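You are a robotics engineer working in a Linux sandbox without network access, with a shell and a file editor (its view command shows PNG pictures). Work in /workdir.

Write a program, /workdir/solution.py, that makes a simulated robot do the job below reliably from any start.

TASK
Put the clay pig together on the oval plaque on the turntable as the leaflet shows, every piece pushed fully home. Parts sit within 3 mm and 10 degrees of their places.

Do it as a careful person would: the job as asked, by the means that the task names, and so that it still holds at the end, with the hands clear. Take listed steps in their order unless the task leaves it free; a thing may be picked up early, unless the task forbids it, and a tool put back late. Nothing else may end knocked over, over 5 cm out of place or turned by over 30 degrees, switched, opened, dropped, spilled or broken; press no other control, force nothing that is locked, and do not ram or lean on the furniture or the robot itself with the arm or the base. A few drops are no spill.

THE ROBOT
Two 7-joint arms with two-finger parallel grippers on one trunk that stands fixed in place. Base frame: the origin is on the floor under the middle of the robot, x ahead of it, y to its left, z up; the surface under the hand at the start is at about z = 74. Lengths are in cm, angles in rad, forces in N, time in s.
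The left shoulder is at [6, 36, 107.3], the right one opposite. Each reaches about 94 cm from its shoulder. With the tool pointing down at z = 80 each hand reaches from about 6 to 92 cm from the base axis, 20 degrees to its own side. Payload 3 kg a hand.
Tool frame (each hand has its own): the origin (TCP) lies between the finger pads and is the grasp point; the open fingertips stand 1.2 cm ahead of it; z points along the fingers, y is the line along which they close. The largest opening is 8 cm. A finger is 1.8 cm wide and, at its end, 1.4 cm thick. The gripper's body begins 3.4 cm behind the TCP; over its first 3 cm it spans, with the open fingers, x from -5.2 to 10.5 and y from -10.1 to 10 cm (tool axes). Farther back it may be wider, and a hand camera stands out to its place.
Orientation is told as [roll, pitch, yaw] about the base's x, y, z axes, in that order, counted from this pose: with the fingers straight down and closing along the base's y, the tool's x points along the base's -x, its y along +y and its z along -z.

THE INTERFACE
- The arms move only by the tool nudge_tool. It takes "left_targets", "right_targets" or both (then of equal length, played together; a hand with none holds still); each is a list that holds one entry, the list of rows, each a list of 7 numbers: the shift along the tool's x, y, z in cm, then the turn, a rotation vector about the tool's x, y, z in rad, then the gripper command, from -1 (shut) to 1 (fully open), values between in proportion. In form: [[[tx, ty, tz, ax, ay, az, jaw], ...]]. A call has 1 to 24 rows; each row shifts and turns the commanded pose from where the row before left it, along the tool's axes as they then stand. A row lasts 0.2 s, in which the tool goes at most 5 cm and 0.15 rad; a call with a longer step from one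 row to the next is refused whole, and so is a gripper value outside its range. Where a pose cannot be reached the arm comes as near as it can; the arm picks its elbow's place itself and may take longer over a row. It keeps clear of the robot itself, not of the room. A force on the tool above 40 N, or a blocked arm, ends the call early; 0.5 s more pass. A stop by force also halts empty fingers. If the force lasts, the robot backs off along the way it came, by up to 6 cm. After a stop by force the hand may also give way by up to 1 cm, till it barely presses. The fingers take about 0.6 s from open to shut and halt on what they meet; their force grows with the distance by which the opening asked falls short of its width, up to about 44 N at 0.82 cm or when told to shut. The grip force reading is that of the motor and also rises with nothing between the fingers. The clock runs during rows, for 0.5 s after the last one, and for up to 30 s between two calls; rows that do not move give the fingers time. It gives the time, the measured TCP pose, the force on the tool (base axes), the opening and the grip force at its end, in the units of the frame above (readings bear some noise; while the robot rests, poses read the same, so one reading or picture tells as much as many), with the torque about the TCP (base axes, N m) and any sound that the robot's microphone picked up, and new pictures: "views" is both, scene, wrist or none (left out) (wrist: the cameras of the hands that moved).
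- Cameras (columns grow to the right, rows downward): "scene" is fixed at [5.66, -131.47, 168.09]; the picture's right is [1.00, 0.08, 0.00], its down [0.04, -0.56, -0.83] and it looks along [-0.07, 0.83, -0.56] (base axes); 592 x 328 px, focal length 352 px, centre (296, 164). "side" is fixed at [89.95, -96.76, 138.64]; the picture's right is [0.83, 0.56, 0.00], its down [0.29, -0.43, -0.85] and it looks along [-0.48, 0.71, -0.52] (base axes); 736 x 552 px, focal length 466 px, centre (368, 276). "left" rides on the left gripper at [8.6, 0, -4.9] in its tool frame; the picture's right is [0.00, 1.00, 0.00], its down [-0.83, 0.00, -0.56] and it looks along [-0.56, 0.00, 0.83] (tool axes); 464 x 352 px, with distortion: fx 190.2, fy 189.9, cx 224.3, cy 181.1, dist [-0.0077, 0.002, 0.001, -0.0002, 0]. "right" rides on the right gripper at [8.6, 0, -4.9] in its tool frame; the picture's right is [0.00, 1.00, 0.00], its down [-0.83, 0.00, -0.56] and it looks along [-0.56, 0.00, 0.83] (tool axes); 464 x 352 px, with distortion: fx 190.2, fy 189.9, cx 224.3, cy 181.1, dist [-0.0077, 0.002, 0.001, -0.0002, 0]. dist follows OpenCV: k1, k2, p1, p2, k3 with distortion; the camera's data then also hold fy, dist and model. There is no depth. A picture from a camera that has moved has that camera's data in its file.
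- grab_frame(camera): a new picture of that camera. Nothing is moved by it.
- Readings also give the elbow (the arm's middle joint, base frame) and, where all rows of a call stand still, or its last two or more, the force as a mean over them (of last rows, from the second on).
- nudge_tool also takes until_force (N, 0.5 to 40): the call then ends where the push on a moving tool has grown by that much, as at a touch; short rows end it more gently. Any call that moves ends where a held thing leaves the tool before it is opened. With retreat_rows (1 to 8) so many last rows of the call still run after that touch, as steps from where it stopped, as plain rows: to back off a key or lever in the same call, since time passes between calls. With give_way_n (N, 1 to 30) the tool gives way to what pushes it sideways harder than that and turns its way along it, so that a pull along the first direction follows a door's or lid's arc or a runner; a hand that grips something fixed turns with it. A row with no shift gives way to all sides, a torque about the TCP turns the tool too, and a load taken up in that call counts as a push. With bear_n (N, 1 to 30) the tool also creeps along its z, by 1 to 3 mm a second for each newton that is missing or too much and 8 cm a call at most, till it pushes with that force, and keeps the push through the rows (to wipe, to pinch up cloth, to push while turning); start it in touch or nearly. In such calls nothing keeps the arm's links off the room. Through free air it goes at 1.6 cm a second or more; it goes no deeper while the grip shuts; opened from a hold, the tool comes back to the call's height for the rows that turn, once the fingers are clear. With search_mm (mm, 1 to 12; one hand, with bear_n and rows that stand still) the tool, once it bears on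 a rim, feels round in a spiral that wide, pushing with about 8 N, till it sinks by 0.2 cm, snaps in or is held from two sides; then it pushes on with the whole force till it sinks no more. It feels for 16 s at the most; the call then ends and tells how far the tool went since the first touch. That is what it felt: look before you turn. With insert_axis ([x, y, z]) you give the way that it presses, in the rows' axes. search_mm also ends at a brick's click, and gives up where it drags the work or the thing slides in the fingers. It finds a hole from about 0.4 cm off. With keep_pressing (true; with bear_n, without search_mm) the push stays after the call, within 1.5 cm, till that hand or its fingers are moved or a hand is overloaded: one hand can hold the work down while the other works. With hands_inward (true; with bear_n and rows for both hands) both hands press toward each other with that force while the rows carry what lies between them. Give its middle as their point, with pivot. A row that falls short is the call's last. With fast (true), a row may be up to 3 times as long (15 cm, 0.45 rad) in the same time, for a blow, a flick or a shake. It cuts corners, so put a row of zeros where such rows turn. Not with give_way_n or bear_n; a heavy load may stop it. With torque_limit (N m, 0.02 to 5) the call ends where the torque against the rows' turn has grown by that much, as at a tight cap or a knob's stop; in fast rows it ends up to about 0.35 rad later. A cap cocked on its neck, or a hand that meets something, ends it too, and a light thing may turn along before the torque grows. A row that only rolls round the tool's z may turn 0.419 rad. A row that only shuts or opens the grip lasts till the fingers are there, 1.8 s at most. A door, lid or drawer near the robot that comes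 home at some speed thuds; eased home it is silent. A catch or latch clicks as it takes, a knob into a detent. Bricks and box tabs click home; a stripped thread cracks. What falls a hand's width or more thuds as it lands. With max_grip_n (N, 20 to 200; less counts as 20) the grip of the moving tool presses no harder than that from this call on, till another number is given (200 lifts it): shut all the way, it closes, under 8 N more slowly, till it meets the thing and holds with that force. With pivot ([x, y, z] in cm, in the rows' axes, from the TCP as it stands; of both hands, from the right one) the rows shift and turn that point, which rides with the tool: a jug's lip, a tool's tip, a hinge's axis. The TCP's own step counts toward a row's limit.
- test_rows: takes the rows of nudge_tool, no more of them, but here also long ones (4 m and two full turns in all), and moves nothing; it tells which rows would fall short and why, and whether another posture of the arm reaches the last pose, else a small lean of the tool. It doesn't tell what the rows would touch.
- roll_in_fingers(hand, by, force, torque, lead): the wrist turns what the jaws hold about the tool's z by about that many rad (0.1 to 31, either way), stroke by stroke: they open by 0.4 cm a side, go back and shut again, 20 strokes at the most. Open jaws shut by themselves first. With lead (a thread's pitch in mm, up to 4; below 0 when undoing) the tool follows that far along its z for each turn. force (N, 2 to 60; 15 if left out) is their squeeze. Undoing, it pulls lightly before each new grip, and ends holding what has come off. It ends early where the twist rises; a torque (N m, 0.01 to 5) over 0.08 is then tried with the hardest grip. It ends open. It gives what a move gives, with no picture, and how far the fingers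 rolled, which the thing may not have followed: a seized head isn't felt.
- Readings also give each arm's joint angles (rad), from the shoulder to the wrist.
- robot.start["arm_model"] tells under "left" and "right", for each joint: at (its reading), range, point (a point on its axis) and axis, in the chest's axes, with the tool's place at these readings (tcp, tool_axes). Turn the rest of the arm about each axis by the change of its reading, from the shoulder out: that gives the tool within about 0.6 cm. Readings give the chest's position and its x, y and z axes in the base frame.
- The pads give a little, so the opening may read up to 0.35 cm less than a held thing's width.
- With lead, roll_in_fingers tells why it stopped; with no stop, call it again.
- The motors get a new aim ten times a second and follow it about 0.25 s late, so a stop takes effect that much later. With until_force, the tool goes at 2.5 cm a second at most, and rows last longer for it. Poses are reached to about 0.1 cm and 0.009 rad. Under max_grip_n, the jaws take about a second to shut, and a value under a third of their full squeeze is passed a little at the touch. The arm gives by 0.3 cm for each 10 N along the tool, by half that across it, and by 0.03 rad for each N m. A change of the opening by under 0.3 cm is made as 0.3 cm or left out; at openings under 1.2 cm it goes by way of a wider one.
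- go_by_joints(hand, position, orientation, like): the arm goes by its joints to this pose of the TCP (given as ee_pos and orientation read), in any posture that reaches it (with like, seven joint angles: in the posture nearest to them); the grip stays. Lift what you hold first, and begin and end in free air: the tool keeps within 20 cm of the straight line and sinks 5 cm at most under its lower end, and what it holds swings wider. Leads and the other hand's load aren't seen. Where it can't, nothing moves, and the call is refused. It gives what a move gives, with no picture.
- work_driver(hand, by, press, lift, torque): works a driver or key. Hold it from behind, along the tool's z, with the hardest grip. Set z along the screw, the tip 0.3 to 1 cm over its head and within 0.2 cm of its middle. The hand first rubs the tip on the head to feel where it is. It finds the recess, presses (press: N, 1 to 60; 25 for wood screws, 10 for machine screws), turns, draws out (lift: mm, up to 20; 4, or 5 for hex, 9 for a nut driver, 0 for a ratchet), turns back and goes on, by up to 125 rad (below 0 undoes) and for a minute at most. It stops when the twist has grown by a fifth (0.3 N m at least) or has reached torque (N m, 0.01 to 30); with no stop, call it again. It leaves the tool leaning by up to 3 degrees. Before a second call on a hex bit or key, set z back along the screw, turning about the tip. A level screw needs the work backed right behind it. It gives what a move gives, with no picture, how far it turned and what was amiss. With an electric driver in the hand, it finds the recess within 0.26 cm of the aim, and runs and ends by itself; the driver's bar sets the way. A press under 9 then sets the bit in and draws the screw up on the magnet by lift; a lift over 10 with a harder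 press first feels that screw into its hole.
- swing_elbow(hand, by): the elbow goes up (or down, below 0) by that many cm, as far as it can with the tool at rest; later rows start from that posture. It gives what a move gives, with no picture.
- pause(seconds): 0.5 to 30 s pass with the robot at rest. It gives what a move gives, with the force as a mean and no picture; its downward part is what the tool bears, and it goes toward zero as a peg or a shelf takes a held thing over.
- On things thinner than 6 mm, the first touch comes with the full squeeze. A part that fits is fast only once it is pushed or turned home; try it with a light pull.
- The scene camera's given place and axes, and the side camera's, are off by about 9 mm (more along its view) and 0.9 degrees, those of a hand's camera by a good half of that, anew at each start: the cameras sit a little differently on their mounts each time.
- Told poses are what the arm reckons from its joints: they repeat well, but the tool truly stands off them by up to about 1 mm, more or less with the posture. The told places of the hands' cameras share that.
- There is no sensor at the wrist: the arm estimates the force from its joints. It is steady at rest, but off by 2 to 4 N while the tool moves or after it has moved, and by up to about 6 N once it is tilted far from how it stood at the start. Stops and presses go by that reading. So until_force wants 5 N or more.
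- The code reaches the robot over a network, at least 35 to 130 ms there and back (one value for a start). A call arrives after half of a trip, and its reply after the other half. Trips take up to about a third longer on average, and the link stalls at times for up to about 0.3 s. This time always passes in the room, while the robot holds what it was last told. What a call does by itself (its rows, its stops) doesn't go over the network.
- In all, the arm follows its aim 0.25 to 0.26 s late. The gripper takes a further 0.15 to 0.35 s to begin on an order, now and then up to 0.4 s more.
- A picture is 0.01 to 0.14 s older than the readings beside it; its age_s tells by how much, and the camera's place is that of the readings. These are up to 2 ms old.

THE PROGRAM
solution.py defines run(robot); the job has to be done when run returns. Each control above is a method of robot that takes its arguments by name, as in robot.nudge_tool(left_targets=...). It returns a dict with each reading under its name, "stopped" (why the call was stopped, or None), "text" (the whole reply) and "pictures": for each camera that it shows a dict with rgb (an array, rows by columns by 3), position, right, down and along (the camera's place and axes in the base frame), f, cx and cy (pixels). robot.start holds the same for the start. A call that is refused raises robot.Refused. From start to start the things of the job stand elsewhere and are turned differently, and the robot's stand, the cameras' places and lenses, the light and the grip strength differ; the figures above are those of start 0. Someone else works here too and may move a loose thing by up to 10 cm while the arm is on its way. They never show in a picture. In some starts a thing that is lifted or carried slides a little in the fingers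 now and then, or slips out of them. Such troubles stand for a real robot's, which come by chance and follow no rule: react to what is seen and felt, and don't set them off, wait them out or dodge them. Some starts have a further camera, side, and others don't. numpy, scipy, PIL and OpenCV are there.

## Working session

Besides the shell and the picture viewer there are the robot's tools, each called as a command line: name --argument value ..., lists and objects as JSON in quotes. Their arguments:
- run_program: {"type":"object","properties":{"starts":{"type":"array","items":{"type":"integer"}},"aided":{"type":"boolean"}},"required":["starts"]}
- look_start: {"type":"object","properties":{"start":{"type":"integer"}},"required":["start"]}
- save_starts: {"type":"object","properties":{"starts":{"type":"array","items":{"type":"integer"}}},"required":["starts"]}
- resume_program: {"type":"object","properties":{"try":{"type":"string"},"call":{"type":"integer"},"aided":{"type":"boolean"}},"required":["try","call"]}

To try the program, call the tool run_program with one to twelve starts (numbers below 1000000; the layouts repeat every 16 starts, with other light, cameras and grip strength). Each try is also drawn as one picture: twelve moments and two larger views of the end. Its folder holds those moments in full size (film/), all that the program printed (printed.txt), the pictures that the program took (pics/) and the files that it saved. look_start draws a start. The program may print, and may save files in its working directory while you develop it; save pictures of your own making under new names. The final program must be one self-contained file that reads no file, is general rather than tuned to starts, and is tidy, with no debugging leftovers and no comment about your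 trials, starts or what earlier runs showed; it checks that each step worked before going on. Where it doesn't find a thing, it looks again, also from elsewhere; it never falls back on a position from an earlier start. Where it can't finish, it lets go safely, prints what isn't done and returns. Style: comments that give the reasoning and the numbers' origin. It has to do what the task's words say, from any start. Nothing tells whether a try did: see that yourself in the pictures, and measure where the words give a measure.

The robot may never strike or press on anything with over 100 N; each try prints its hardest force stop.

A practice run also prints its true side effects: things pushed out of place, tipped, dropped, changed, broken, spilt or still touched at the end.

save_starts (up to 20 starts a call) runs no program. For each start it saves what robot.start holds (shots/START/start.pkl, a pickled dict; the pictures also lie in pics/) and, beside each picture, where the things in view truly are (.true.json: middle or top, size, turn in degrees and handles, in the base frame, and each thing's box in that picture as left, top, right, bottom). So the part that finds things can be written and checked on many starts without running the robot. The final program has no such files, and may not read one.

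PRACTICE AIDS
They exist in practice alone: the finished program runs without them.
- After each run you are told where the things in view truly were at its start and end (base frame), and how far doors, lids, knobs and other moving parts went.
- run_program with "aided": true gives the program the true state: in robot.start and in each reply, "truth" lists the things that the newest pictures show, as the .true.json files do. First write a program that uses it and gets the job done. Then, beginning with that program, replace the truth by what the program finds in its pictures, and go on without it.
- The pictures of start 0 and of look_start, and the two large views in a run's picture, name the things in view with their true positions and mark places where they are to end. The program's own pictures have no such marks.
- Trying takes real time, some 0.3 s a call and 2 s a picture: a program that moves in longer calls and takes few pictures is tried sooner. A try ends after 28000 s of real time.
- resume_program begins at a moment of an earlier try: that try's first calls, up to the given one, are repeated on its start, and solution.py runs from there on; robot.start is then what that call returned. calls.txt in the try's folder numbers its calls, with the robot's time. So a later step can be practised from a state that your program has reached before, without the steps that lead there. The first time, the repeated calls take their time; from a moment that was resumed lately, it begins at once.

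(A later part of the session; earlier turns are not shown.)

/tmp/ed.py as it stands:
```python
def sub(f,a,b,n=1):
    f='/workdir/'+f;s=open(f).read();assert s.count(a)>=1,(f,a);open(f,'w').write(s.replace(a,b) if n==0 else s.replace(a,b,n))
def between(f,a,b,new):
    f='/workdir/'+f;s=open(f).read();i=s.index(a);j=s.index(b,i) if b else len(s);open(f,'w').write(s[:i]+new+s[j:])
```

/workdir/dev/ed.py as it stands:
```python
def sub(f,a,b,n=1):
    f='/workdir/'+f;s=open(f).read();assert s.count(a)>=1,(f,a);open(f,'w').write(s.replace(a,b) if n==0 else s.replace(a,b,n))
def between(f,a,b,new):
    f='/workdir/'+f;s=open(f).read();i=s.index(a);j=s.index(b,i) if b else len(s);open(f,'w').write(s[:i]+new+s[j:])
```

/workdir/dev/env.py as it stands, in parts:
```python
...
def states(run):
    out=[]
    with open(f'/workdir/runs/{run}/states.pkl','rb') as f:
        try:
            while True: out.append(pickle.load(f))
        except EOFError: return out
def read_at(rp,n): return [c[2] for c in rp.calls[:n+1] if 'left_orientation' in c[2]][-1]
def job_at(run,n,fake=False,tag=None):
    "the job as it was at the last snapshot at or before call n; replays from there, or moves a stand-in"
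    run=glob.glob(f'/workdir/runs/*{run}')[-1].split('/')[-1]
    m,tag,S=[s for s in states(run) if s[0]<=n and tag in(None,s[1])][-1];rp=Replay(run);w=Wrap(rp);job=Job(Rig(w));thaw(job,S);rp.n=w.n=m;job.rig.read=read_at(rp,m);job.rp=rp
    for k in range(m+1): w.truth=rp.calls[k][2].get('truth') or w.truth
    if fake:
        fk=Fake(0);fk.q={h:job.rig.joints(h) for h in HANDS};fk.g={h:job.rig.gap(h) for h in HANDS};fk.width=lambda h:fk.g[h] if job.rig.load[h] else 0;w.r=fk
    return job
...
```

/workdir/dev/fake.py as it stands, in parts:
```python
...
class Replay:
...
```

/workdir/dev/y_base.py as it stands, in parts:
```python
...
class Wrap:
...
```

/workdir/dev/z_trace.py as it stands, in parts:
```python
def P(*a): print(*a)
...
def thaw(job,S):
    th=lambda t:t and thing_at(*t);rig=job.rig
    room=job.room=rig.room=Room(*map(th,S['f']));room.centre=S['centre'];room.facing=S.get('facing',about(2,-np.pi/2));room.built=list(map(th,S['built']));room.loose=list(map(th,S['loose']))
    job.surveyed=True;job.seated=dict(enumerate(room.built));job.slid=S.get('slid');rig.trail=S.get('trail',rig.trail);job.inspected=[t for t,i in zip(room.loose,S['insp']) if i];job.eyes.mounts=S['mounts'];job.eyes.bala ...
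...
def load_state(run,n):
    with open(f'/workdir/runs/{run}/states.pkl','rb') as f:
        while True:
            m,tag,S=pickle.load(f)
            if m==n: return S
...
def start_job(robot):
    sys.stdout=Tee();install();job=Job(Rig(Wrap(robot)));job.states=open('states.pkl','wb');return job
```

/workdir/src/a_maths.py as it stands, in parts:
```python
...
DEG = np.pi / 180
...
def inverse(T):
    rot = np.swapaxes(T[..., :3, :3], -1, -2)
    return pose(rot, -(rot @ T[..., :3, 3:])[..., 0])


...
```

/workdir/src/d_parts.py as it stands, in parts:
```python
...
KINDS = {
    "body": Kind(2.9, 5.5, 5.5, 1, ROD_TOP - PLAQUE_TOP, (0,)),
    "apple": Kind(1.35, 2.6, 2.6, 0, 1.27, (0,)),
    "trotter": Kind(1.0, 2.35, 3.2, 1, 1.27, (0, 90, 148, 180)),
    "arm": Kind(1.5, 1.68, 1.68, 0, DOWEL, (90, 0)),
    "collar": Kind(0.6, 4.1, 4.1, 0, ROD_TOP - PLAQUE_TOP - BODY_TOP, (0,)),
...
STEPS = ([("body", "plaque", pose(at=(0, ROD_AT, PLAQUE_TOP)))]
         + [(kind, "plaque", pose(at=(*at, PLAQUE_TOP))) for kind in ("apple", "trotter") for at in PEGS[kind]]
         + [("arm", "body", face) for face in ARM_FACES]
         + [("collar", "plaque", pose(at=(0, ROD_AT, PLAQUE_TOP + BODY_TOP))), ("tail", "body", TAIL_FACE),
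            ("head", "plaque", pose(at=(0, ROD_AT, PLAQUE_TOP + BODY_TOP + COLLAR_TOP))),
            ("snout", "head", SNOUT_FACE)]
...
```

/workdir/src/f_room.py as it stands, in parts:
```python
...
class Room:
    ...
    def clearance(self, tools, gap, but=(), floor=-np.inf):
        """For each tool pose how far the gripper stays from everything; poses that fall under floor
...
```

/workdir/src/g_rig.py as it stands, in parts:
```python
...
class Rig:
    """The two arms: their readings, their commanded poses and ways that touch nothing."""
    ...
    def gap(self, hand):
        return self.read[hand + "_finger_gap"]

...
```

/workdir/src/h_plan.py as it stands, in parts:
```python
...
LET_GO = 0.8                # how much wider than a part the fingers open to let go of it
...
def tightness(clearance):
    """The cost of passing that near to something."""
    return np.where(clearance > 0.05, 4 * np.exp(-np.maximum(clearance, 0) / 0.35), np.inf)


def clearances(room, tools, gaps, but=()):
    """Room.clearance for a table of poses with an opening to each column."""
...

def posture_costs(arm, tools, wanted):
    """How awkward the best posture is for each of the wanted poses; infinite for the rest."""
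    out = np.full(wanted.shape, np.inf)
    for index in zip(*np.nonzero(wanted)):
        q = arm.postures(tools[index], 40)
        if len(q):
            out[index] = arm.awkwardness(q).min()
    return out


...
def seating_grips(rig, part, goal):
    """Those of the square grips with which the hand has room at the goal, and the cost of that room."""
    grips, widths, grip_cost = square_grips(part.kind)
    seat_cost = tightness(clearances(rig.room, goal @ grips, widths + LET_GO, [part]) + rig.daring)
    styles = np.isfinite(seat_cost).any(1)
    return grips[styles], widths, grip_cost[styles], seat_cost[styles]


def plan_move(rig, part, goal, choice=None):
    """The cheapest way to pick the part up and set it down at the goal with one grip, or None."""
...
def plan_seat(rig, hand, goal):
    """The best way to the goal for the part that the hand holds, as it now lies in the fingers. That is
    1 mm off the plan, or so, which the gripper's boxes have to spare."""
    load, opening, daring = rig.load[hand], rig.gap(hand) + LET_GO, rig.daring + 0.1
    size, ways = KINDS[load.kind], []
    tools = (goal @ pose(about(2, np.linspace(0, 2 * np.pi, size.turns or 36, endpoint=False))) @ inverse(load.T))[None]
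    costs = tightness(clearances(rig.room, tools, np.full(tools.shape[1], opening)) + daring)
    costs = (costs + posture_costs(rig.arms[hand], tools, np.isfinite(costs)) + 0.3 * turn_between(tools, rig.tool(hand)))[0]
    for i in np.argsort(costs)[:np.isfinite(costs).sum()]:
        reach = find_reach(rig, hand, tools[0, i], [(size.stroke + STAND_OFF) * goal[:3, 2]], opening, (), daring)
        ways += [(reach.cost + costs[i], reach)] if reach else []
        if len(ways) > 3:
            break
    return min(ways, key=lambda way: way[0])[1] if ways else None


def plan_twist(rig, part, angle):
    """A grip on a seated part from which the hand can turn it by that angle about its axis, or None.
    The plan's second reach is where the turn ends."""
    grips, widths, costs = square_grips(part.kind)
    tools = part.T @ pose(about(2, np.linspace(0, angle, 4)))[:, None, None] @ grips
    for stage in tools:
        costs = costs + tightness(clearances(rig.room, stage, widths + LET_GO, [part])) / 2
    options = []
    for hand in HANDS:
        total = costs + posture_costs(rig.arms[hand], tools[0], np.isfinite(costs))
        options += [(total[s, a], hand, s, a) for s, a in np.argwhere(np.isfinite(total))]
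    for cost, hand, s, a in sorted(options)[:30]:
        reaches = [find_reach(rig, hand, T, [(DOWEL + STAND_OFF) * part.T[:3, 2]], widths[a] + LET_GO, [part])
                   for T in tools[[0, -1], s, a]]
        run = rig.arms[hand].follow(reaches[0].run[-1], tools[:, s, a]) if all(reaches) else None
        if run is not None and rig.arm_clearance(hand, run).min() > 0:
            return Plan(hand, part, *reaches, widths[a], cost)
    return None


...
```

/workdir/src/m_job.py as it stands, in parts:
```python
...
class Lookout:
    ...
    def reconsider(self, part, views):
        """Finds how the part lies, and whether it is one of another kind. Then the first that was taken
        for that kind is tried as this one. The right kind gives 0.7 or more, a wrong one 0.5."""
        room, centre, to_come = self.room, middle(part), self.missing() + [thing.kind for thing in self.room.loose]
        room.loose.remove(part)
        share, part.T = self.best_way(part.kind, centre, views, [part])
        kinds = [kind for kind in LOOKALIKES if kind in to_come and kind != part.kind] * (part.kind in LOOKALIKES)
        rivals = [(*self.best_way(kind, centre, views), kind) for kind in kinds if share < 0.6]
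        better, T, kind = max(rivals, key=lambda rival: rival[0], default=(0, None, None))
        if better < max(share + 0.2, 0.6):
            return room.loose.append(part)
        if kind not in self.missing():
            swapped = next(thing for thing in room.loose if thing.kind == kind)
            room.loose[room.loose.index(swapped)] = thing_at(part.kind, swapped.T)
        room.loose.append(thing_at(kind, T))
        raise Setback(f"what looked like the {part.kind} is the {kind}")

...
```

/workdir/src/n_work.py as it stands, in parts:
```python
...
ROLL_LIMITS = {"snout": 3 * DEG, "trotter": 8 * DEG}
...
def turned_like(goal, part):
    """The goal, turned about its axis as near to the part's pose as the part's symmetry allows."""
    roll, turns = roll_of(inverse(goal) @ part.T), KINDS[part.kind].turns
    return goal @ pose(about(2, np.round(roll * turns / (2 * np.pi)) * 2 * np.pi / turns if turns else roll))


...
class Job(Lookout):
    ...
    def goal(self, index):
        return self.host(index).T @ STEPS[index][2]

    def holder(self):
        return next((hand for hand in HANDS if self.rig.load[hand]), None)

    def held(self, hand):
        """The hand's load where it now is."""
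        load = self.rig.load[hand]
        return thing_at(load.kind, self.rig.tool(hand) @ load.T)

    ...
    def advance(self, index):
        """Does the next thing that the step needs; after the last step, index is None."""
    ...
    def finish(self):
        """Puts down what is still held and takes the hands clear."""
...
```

```bash
cd /workdir && export OPENBLAS_NUM_THREADS=1 && cat > dev/t_closed.py <<'EOF'
# t_closed GLOB : at each let_go, the clearance of the closed and the opened fingers at the goal
exec(open('/workdir/dev/env.py').read())
R=collections.defaultdict(list)
for d in sorted(sum([glob.glob('/workdir/runs/'+g) for g in sys.argv[1:]],[])):
    run=d.split('/')[-1];rp=Replay(run);job=Job(Rig(Wrap(rp)))
    for n,tag,S in states(run):
        if tag!='let_go': continue
        thaw(job,S);rig=job.rig;rig.read=read_at(rp,n);h=job.holder();i=len(job.room.built);k=STEPS[i][0]
        if k!=rig.load[h].kind: continue
        g=turned_like(job.goal(i),job.held(h));T=(g@inverse(rig.load[h].T))[None];job.room.loose=[]
        R[k].append((job.room.clearance(T,rig.gap(h))[0],job.room.clearance(T,rig.gap(h)+LET_GO)[0],(inverse(g)@job.held(h).T)[2,3],int(run[9:])))
for k,v in R.items():
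    v=np.array(sorted(v));P(k,len(v),'closed',np.percentile(v[:,0],[0,10,25,50]).round(2),'open',np.percentile(v[:,1],[0,10,25,50]).round(2),' '.join(f'{a:.2f}/{b:.2f}/{c:.2f}@{s:.0f}' for a,b,c,s in v[:6]))
EOF
python3 dev/t_closed.py '027*' '028*' '029*'
```

```text
body 36 closed [0.07 0.13 0.2  0.23] open [0.07 0.13 0.2  0.23] 0.07/0.07/-0.01@84 0.12/0.12/0.01@83 0.12/0.12/-0.02@104 0.12/0.12/-0.00@76 0.14/0.14/0.06@102 0.15/0.15/0.00@103
apple 36 closed [0.47 0.6  0.63 0.68] open [0.47 0.6  0.63 0.68] 0.47/0.47/0.04@77 0.54/0.54/0.02@93 0.56/0.56/-0.00@81 0.59/0.59/0.05@96 0.61/0.61/0.04@99 0.62/0.62/0.06@95
trotter 72 closed [0.1  0.34 0.4  0.47] open [0.1  0.34 0.36 0.42] 0.10/0.10/0.05@99 0.20/0.20/0.05@88 0.20/0.20/-0.02@104 0.26/0.26/0.13@73 0.27/0.27/-0.01@74 0.30/0.30/0.04@72
arm 72 closed [-0.05  0.18  0.35  0.4 ] open [-0.05  0.21  0.35  0.4 ] -0.05/-0.05/0.05@100 0.10/0.10/0.02@74 0.14/0.16/0.04@82 0.15/0.17/0.01@84 0.16/0.20/-0.01@98 0.16/0.22/0.03@98
collar 35 closed [0.18 0.34 0.35 0.37] open [0.4  0.55 0.57 0.58] 0.18/0.40/0.05@111 0.27/0.50/0.01@69 0.33/0.60/0.01@109 0.34/0.55/0.04@84 0.34/0.60/0.02@99 0.34/0.58/0.00@107
tail 33 closed [0.05 0.09 0.15 0.21] open [0.05 0.1  0.15 0.21] 0.05/0.06/-0.05@100 0.05/0.05/0.02@107 0.07/0.10/-0.01@70 0.09/0.09/-0.01@111 0.10/0.10/-0.03@84 0.11/0.12/-0.05@93
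head 33 closed [1.21 1.23 1.24 1.3 ] open [1.22 1.25 1.26 1.31] 1.21/1.25/-0.00@76 1.22/1.25/0.05@96 1.22/1.22/0.04@84 1.23/1.23/-0.01@80 1.23/1.23/0.00@111 1.24/1.25/-0.04@73
snout 33 closed [-0.21  0.19  0.21  0.27] open [-0.21  0.19  0.23  0.28] -0.21/-0.21/0.05@80 0.13/0.13/0.05@86 0.16/0.18/0.03@72 0.18/0.20/-0.01@89 0.19/0.21/0.05@93 0.19/0.19/0.02@73
ear 66 closed [-0.17  0.28  0.33  0.38] open [-0.17  0.28  0.33  0.38] -0.17/-0.17/0.03@73 -0.05/0.10/0.07@94 0.06/0.06/0.00@88 0.18/0.23/0.06@94 0.23/0.23/0.04@101 0.27/0.27/-0.02@70
hat 33 closed [-0.17 -0.12  0.32  0.4 ] open [-0.02  0.04  0.32  0.4 ] -0.17/-0.02/0.18@109 -0.15/0.03/0.22@77 -0.14/0.03/0.25@93 -0.13/0.05/0.20@86 -0.09/0.04/0.16@95 0.02/0.09/-0.00@94
```

```bash
cd /workdir && export OPENBLAS_NUM_THREADS=1 && cat > /tmp/p5.py <<'EOF'
exec(open('/workdir/dev/ed.py').read())
sub('src/h_plan.py','''def posture_costs(''','''def seat_clearances(room, tools, widths, but=()):
    """At a seat the fingers need room both while they hold the part and as they let go of it."""
    return np.minimum(clearances(room, tools, widths + LET_GO, but), clearances(room, tools, widths, but) + 0.03)


def posture_costs(''')
sub('src/h_plan.py','clearances(rig.room, goal @ grips, widths + LET_GO, [part]) + rig.daring','seat_clearances(rig.room, goal @ grips, widths, [part]) + rig.daring')
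sub('src/h_plan.py','clearances(rig.room, tools, np.full(tools.shape[1], opening)) + daring','seat_clearances(rig.room, tools, np.full(tools.shape[1], rig.gap(hand))) + daring')
sub('src/h_plan.py','tightness(clearances(rig.room, stage, widths + LET_GO, [part]))','tightness(seat_clearances(rig.room, stage, widths, [part]))')
EOF
cat > dev/t_fetch.py <<'EOF'
# t_fetch KINDS RUN... : the plan for the last fetch of each such step
exec(open('/workdir/dev/env.py').read())
for run in sys.argv[2:]:
    run=glob.glob(f'/workdir/runs/*{run}')[-1].split('/')[-1];S=[s for s in states(run) if s[1]=='advance']
    for i,(k,_,_) in enumerate(STEPS):
        if k not in sys.argv[1].split(','): continue
        c=[j for j,s in enumerate(S[:-1]) if len(s[2]['built'])==i and not any(s[2]['load'].values()) and any(S[j+1][2]['load'].values())]
        if not c: continue
        job=job_at(run,S[c[-1]][0],fake=True,tag='advance');t=time.process_time()
        pl=[plan_move(job.rig,p,job.goal(i)) for p in job.room.loose if p.kind==k];P(run[:3],run[9:],k,[p and round(float(p.cost),1) for p in pl],f'{time.process_time()-t:.1f}s')
EOF
R="029_start109 028_start86 028_start95 029_start111 029_start102 028_start94"; python3 dev/t_fetch.py hat,ear,tail,arm,snout $R > /tmp/f0.txt; python3 /tmp/p5.py;  python3 dev/t_fetch.py hat,ear,tail,arm,snout $R > /tmp/f1.txt; paste /tmp/f0.txt <(cut -d' ' -f4- /tmp/f1.txt)
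```

```text
029 109 arm [8.9, 7.8] 3.7s	[8.9, 7.8] 5.7s
029 109 arm [8.4] 1.9s	[8.4] 2.9s
029 109 tail [10.3] 1.3s	[10.3] 2.1s
029 109 snout [7.4] 3.5s	[7.8] 7.3s
029 109 ear [9.9, 10.3] 1.2s	[9.9, 10.3] 1.8s
029 109 ear [9.9] 0.5s	[9.9] 0.9s
029 109 hat [11.4] 5.5s	[12.4] 11.2s
028 86 arm [7.6, None] 2.7s	[7.6, None] 4.8s
028 86 arm [8.4] 1.6s	[8.4] 2.5s
028 86 tail [10.1] 1.4s	[10.1] 2.2s
028 86 snout [6.1] 4.0s	[6.1] 7.4s
028 86 ear [9.0, None] 0.9s	[9.5, None] 1.7s
028 86 ear [11.0] 0.5s	[11.0] 0.9s
028 86 hat [11.3] 5.4s	[12.7] 11.1s
028 95 arm [7.4, 9.0] 3.1s	[7.4, 9.1] 5.0s
028 95 arm [9.3] 1.6s	[9.3] 2.6s
028 95 tail [9.5] 1.3s	[9.5] 2.1s
028 95 snout [5.5] 6.4s	[5.5] 9.6s
028 95 ear [10.3, 9.8] 1.1s	[10.3, 9.8] 1.7s
028 95 ear [10.1] 0.6s	[10.1] 0.9s
028 95 hat [12.0] 5.5s	[13.2] 11.0s
029 111 arm [7.4, 9.0] 3.2s	[7.4, 9.1] 5.5s
029 111 arm [9.3] 1.8s	[9.3] 2.9s
029 111 tail [6.9] 1.5s	[6.9] 2.5s
029 111 snout [5.5] 6.8s	[5.5] 10.0s
029 111 ear [9.8, 10.2] 1.1s	[9.8, 10.2] 1.8s
029 111 ear [10.3] 0.6s	[10.3] 0.9s
029 111 hat [13.8] 6.3s	[14.0] 12.0s
029 102 arm [7.6, None] 3.3s	[7.6, None] 5.1s
029 102 arm [8.3] 1.5s	[8.3] 2.7s
029 102 tail [9.5] 1.4s	[9.6] 2.4s
029 102 snout [5.8] 4.2s	[5.8] 7.7s
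029 102 ear [None, 9.8] 1.0s	[None, 9.8] 1.5s
029 102 ear [10.2] 0.6s	[10.2] 0.9s
029 102 hat [4.7] 11.1s	[4.7] 15.8s
028 94 arm [None, 8.9] 2.9s	[None, 8.9] 5.4s
028 94 arm [9.1] 1.7s	[9.1] 2.8s
028 94 tail [10.4] 1.3s	[10.4] 2.3s
028 94 snout [5.7] 6.8s	[5.7] 9.9s
028 94 ear [12.0, None] 1.0s	[12.8, None] 1.8s
028 94 ear [11.9] 0.5s	[12.1] 0.9s
028 94 hat [13.8] 5.7s	[14.2] 11.5s
```

```bash
cd /workdir && export OPENBLAS_NUM_THREADS=1 && cat > /tmp/p6.py <<'EOF'
exec(open('/workdir/dev/ed.py').read())
sub('src/h_plan.py','''    return np.minimum(clearances(room, tools, widths + LET_GO, but), clearances(room, tools, widths, but) + 0.03)
''','''    out = clearances(room, tools, widths + LET_GO, but)
    for column, near in enumerate(((out > -0.15) & (out < 0.45)).T):
        out[near, column] = np.minimum(out[near, column], room.clearance(tools[near, column], widths[column], but) + 0.03)
    return out
''')
EOF
python3 /tmp/p6.py; R="029_start109 029_start111";python3 dev/t_fetch.py hat,ear,tail,arm,snout $R; awk '/^== step 7 tail call 350/,/^== step 7 tail call 392/' runs/029_start104/log.txt | grep -v "go_by" | cut -c1-200 | sed -n '1,200p' | grep -v "refit \(arm\|snout\)" | tail -42
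```

```text
029 109 arm [8.9, 7.8] 5.4s
029 109 arm [8.4] 2.6s
029 109 tail [10.3] 2.0s
029 109 snout [7.8] 6.3s
029 109 ear [9.9, 10.3] 1.6s
029 109 ear [9.9] 0.8s
029 109 hat [12.4] 9.5s
029 111 arm [7.4, 9.1] 4.9s
029 111 arm [9.3] 2.5s
029 111 tail [6.9] 2.2s
029 111 snout [5.5] 8.7s
029 111 ear [9.8, 10.2] 1.7s
029 111 ear [10.3] 0.8s
029 111 hat [14.0] 9.4s
   refit ear 0.06 195 v3 0.5s
   refit ear 0.78 210 v3 0.6s
Step 8: what looked like the tail is the ear.
== step 7 tail call 357 t 504
-- inspect ['tail']
   refit tail 0.53 148 v2 0.1s
   refit tail 0.53 232 v3 0.6s
   refit tail 0.46 234 v3 0.6s
   refit tail 0.02 185 v3 0.6s
   refit tail 0.31 230 v3 0.6s
   refit tail 0.54 231 v3 0.4s
   refit tail 0.54 231 v3 0.4s
   refit tail 0.04 228 v3 0.4s
   refit tail 0.35 228 v3 0.4s
   refit tail 0.54 232 v3 0.4s
   refit tail 0.55 231 v3 0.4s
   refit tail 0.08 224 v3 0.4s
   refit tail 0.35 228 v3 0.4s
   refit ear 0.70 249 v3 0.6s
   refit ear 0.03 201 v3 0.6s
   refit ear 0.69 249 v3 0.6s
   refit tail 0.53 232 v3 0.1s
   confirm tail [ 57.66 -50.36  75.48] [ 0.96  0.29 -0.  ] [err tail [ 126.4 -195.    -1.2] 147d]
   plan_move 1.2s right tail c12.0 w1.4 op2.0 pick el60/az-163/cam-163 c1.0 seat el63/az-104/cam167 c0.6
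#364  533.6 r nudge 1r [0. 0. 0.] j2.0  -> [60.66, -43.29, 82.05] F[-0.22, 0.01, 1.68] M[0.02, 0.16, -0.02] g2.02/0.0 
   refit tail 0.46 57 v1 0.0s
   confirm tail [ 57.65 -50.32  75.48] [ 0.96  0.29 -0.  ] [err tail [ 126.4 -194.6   -1.2] 147d]
#367  538.6 r nudge 6r [-2.76  0.    4.76] j2.0 {'until_force': 8} -> [58.4, -50.18, 76.46] F[-0.5, 2.0, 1.9] M[0.14, -0.06, 0.18] g2.02/0.1 
#368  539.8 r nudge 1r [0. 0. 0.] j0.0  -> [58.39, -50.18, 76.46] F[0.09, 1.57, 2.47] M[0.12, 0.05, 0.08] g0.0/26.4 
#369  540.8 r nudge 1r [0. 0. 0.] j2.0  -> [58.39, -50.18, 76.45] F[0.25, 1.28, 1.81] M[0.11, 0.09, 0.09] g2.02/0.0 
#370  542.0 r nudge 3r [ 2.76 -0.   -4.76] j2.0  -> [58.38, -50.18, 82.0] F[0.0, 1.3, 0.7] M[0.02, 0.13, 0.14] g2.02/0.0 
Step 8: the grip on the tail failed.
== step 7 tail call 370 t 542
-- search [array([ 57.66, -50.36,  75.48]), 11]
   refit ear 0.51 52 v3 0.0s
   refit hat 0.85 161 v3 0.1s
   refit ear 0.78 170 v3 0.0s
-- parts 0s missing ['tail'] hea[67. 24.]t0 sno[ 60. -27.]t0 hat[ 70. -27.]t0 ear[ 52. -49.]t90 ear[ 56. -51.]t90
== step 7 tail call 376 t 548
-- search_plate []
-- parts 7s missing ['tail'] hea[67. 24.]t0 sno[ 60. -27.]t0 hat[ 70. -27.]t0 ear[ 52. -49.]t90 ear[ 56. -51.]t90
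== step 7 tail call 392 t 574
```

```bash
cd /workdir && sed -i 's/if better < max(share + 0.2, 0.6):/if better < max(share + 0.12, 0.62):/' src/m_job.py && sed -i 's/The right kind gives 0.7 or more, a wrong one 0.5\./The right kind gives about 0.7, a wrong one 0.55./' src/m_job.py && cat dev/e14.py; ./lg 029_start102 | cut -c1-200 | sed -E 's/( mo:-)+/ mo-/g; s/( sh:-)+/ sh-/g'
```

```text
RESUME=('025_start78',752)
def run(robot):
    import traceback
    job=start_job(robot);thaw(job,load_state(*RESUME));job.find_furniture=lambda:None
    try: job.work()
    except Exception: P(traceback.format_exc())
    try: job.finish()
    except Exception: P(traceback.format_exc())
    P('FINAL',' | '.join(f'{p.kind} '+true_off(job,p,i)[5:] for i,p in job.seated.items()))
    P('END',len(job.room.built),job.rig.read['t'],time.process_time())

body@0: parts @38 insp mo:l4.0 @52 se:c0.7 x53***** v295/3 ok [0 0 0] 0d
apple@75: insp mo:l3.0 @87 se:c0.7 x106**** v614/1 ok [1 0 1] 0d
trotter@108: insp insp mo:l5.1 mo:l5.1 @128 se:c0.8 x117**** v128/0 ok [1 -1 0] 0d
trotter@156: PROV @160 mo:l5.6 @169 se:c0.9 x116**** v134/0 ok [1 -1 0] 0d
arm@193: PROV @198 insp insp mo:r7.6 mo- @217 se:c0.5 way_2.0s_None way_1.9s_None x74***** v28/0 ok [1 -2 1] 6d
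arm@247: mo- make mo:r8.3 sh:r7.6 layF @260 insp mo:r8.9 @275 se:c0.4 x108****** v14/0 ok [-1 -2 1] 8d
collar@307: insp mo:l5.7 @320 se:c0.3 x105**** v667/2 ok [0 0 0] 0d
tail@342: insp mo:r9.5 @356 se:c0.6 x116***** v0/0 v28/2 ok [0 1 0] 6d
head@385: insp mo:l0.5 @399 se:c0.2 way_1.7s_None way_1.6s_None way_1.7s_None way_1.8s_None way_1.9s_None x64***** v819/5 ok [0 0 0] 0d
snout@426: insp Nr-1 Nr0 Nr-1 Nr1 mo:r5.9 Nr0 @440 se:c2.0 Nr0 x55* Nr0* Nr1* Nr0* Nr0* Nr0* v59/0 ok [-1 -2 2] 10d
ear@470: PROV Nr0 Nr0 @477 insp insp mo- mo:r9.8 @493 se:c2.6 x107****** v32/0 ok [3 0 0] 8d
ear@529: mo- make mo:r10.2 sh:r6.9 layF @543 insp mo:r10.2 @557 se:c2.8 x98****** v27/0 ok [-2 -1 -1] 8d
hat@585: insp mo:r4.7 @598 se:c0.5 x42**** v173/0 ok [0 -1 0] 0d
end@620: look_
FINAL body | apple | trotter | trotter | arm [2 -2 1] 6d | arm [-1 -2 1] 8d | collar | tail [0 1 0] 6d | head | snout [0 -2 2] 10d | ear [3 -1 0] 8d | ear [-2 -1 -1] 8d | hat [0 -1 0] 0d <END 13 920.5
```

```bash
cd /workdir && cat > dev/e15.py <<'EOF'
RESUME=('029_start102',470,9,14)
def run(robot):
    import traceback
    job=start_job(robot);thaw(job,load_state(*RESUME[:2]));i=RESUME[2];job.proofs=[i]*6;k=STEPS[i][0]
    G=globals();pt=G['plan_twist'];lim=ROLL_LIMITS[k];ROLL_LIMITS[k]=-1
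    def first(rig,part,a):
        G['plan_twist']=pt;ROLL_LIMITS[k]=lim;return pt(rig,part,RESUME[3]*DEG)
    G['plan_twist']=first
    try:
        while job.proofs:
            try: job.advance(i+1)
            except Setback as e: P('Setback',e)
            P('STATE',[(t['name'],t['centre'],t.get('yaw'),t.get('turn')) for t in job.rig.robot.truth if k in t['name'] or 'head' in t['name'] or 'plaque' in t['name']])
    except Exception: P(traceback.format_exc())
    job.finish()
EOF
./build_x e15
```

```text
(no output)
```

resume_program --try "029_start102" --call 470 --aided true

```text
start 102: the program ran to its end; ended at 784 s after 44 calls; force stops 0; side effects: none; picture: runs/030_start102/film.png
truly, at the start (base frame, cm): clay arm middle [77.7, -24.5, 75.7], turned -74.0 degrees; clay arm middle [71.0, -48.5, 75.7], turned -155.0 degrees; curly clay tail middle [48.9, -22.3, 75.6], turned 23.0 degrees; clay pig body middle [72.1, 18.0, 77.6], turned -90.0 degrees; clay collar middle [49.4, 18.0, 75.4], turned 58.0 degrees; clay snout middle [68.7, -22.6, 76.2], turned -30.0 degrees; pointed clay hat middle [77.9, -37.3, 76.9], turned -14.0 degrees; clay ear middle [64.9, -48.6, 75.5], turned 15.0 degrees; clay ear middle [53.4, -37.1, 75.5], turned 58.0 degrees; clay pig head middle [72.1, 29.0, 77.2], turned -90.0 degrees; clay trotter middle [62.1, 20.2, 75.9], turned -37.0 degrees; clay trotter middle [50.0, 26.2, 75.9], turned -55.0 degrees; clay apple middle [49.7, 32.2, 76.1], turned -108.0 degrees; dowel block middle [64.1, -33.0, 75.8], turned -90.0 degrees; oval clay plaque middle [65.1, -5.0, 85.9], turned -90.0 degrees; figure turntable plate middle [65.1, -5.0, 80.3], turned to -0.0 degrees (shut 0.0, open 360.0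)
truly, at the end (base frame, cm): clay arm middle [64.4, -2.6, 86.1], turned -133.0 degrees; clay arm middle [64.1, -7.3, 86.1], turned -44.0 degrees; curly clay tail middle [69.5, -5.3, 84.4], turned 97.0 degrees; clay pig body middle [66.4, -5.1, 85.0], turned -94.0 degrees; clay collar middle [66.5, -5.1, 88.3], turned 57.0 degrees; clay snout middle [63.9, -4.8, 91.0], turned 86.0 degrees; pointed clay hat middle [77.9, -37.3, 76.9], turned -14.0 degrees; clay ear middle [64.9, -48.6, 75.5], turned 15.0 degrees; clay ear middle [53.4, -37.1, 75.5], turned 58.0 degrees; clay pig head middle [66.6, -5.0, 91.2], turned -95.0 degrees; clay trotter middle [61.4, -7.3, 83.3], turned -96.0 degrees; clay trotter middle [61.9, -2.1, 83.3], turned -94.0 degrees; clay apple middle [64.8, -10.7, 83.5], turned -106.0 degrees; dowel block middle [64.1, -33.0, 75.8], turned -90.0 degrees
truly, parts that move: figure turntable plate turns from 0 (shut) to 360 (open) degrees: -0 at the start, -7.2 to 0.7 on the way, -4.7 at the end
```

```bash
cd /workdir && grep -v "go_by\|refit" runs/030_start102/log.txt | cut -c1-210
```

```text
== step 10 ear call 2 t 673
-- prove [9]
   nostrils r 0.4 +-1.8 1.61
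   nostrils r 0.8 +-1.5 1.63
   plan_twist 22.2s right snout c5.8 w2.2 op3.0 pick el13/az-6/cam82 c2.6 seat el13/az-6/cam85 c2.4
#10  708.8 r nudge 1r [0. 0. 0.] j3.0  -> [56.34, -6.97, 97.01] F[1.88, 1.71, -4.33] M[-0.46, -0.02, -0.17] g2.89/0.0 
#13  716.8 r nudge 4r [0.   0.   3.22] j3.0 {'until_force': 8} -> [62.52, -4.6, 91.34] F[1.3, 1.1, -4.6] M[-0.27, -0.36, -0.21] g2.89/0.0 
#14  718.0 r nudge 1r [0. 0. 0.] j0.0  -> [62.54, -4.68, 91.36] F[1.64, 1.29, -4.67] M[-0.29, -0.45, -0.16] g2.13/44.0 
#15  719.4 r nudge 4r [0.   0.   0.06] j0.0 {'until_force': 8} -> [62.58, -4.63, 91.36] F[1.0, 0.4, -4.8] M[-0.23, -0.54, -0.12] g2.13/43.3 
#16  720.6 r nudge 1r [0. 0. 0.] j3.7  -> [62.59, -4.63, 91.37] F[2.14, 0.38, -4.9] M[-0.23, -0.56, -0.1] g3.75/0.1 
#17  721.8 r nudge 3r [ 0.   -0.   -3.22] j3.7  -> [59.48, -4.35, 92.07] F[1.3, 1.2, -5.2] M[-0.36, -0.39, -0.26] g3.75/0.0 
   votes snout [27.  0.] v1
STATE [('clay snout', [63.9, -4.8, 91.0], 88.0, None), ('clay pig head', [66.6, -5.0, 91.2], -95.0, None), ('oval clay plaque', [65.3, -5.0, 85.9], -95.0, None)]
== step 10 ear call 18 t 722
-- prove [9]
   nostrils r -1.7 +-1.6 1.71
   nostrils r -1.2 +-1.8 1.63
   plan_twist 21.4s right snout c5.8 w2.2 op3.0 pick el13/az-6/cam-95 c2.4 seat el13/az-6/cam-98 c2.6
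#28  760.0 r nudge 1r [0. 0. 0.] j3.0  -> [60.15, -9.78, 98.05] F[1.95, 1.82, -3.12] M[-0.09, 0.1, -0.03] g3.05/0.0 
#31  765.5 r nudge 4r [0.   0.   3.22] j3.0 {'until_force': 8} -> [62.57, -4.71, 91.36] F[1.0, 2.0, -4.6] M[-0.38, -0.4, -0.28] g3.05/0.1 
#32  766.7 r nudge 1r [0. 0. 0.] j0.0  -> [62.56, -4.7, 91.37] F[0.87, 1.91, -4.51] M[-0.38, -0.39, -0.22] g2.13/44.0 
#33  767.9 r nudge 3r [-0.    0.    0.06] j0.0 {'until_force': 8} -> [62.57, -4.68, 91.39] F[-0.1, 1.0, -5.1] M[-0.27, -0.5, -0.27] g2.13/44.2 
#34  769.0 r nudge 1r [0. 0. 0.] j3.7  -> [62.58, -4.68, 91.39] F[0.61, 1.26, -5.11] M[-0.26, -0.51, -0.25] g3.75/0.0 
#35  770.2 r nudge 3r [ 0.    0.   -3.22] j3.7  -> [59.51, -4.43, 92.11] F[2.4, 2.1, -4.6] M[-0.11, -0.4, -0.24] g3.75/0.1 
   votes snout [26.  0.] v1
STATE [('clay snout', [63.9, -4.8, 91.0], 86.0, None), ('clay pig head', [66.6, -5.0, 91.2], -95.0, None), ('oval clay plaque', [65.3, -5.0, 85.9], -95.0, None)]
== step 10 ear call 36 t 770
-- prove [9]
   nostrils r 0.3 +-1.8 1.66
   nostrils r -0.7 +-1.6 1.72
STATE [('clay snout', [63.9, -4.8, 91.0], 86.0, None), ('clay pig head', [66.6, -5.0, 91.2], -95.0, None), ('oval clay plaque', [65.3, -5.0, 85.9], -95.0, None)]
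```

```bash
cd /workdir && cp -r src bak/src_031 && ./build_x e11 && python3 -c "import ast;ast.parse(open('solution.py').read())"
```

```text
(no output)
```

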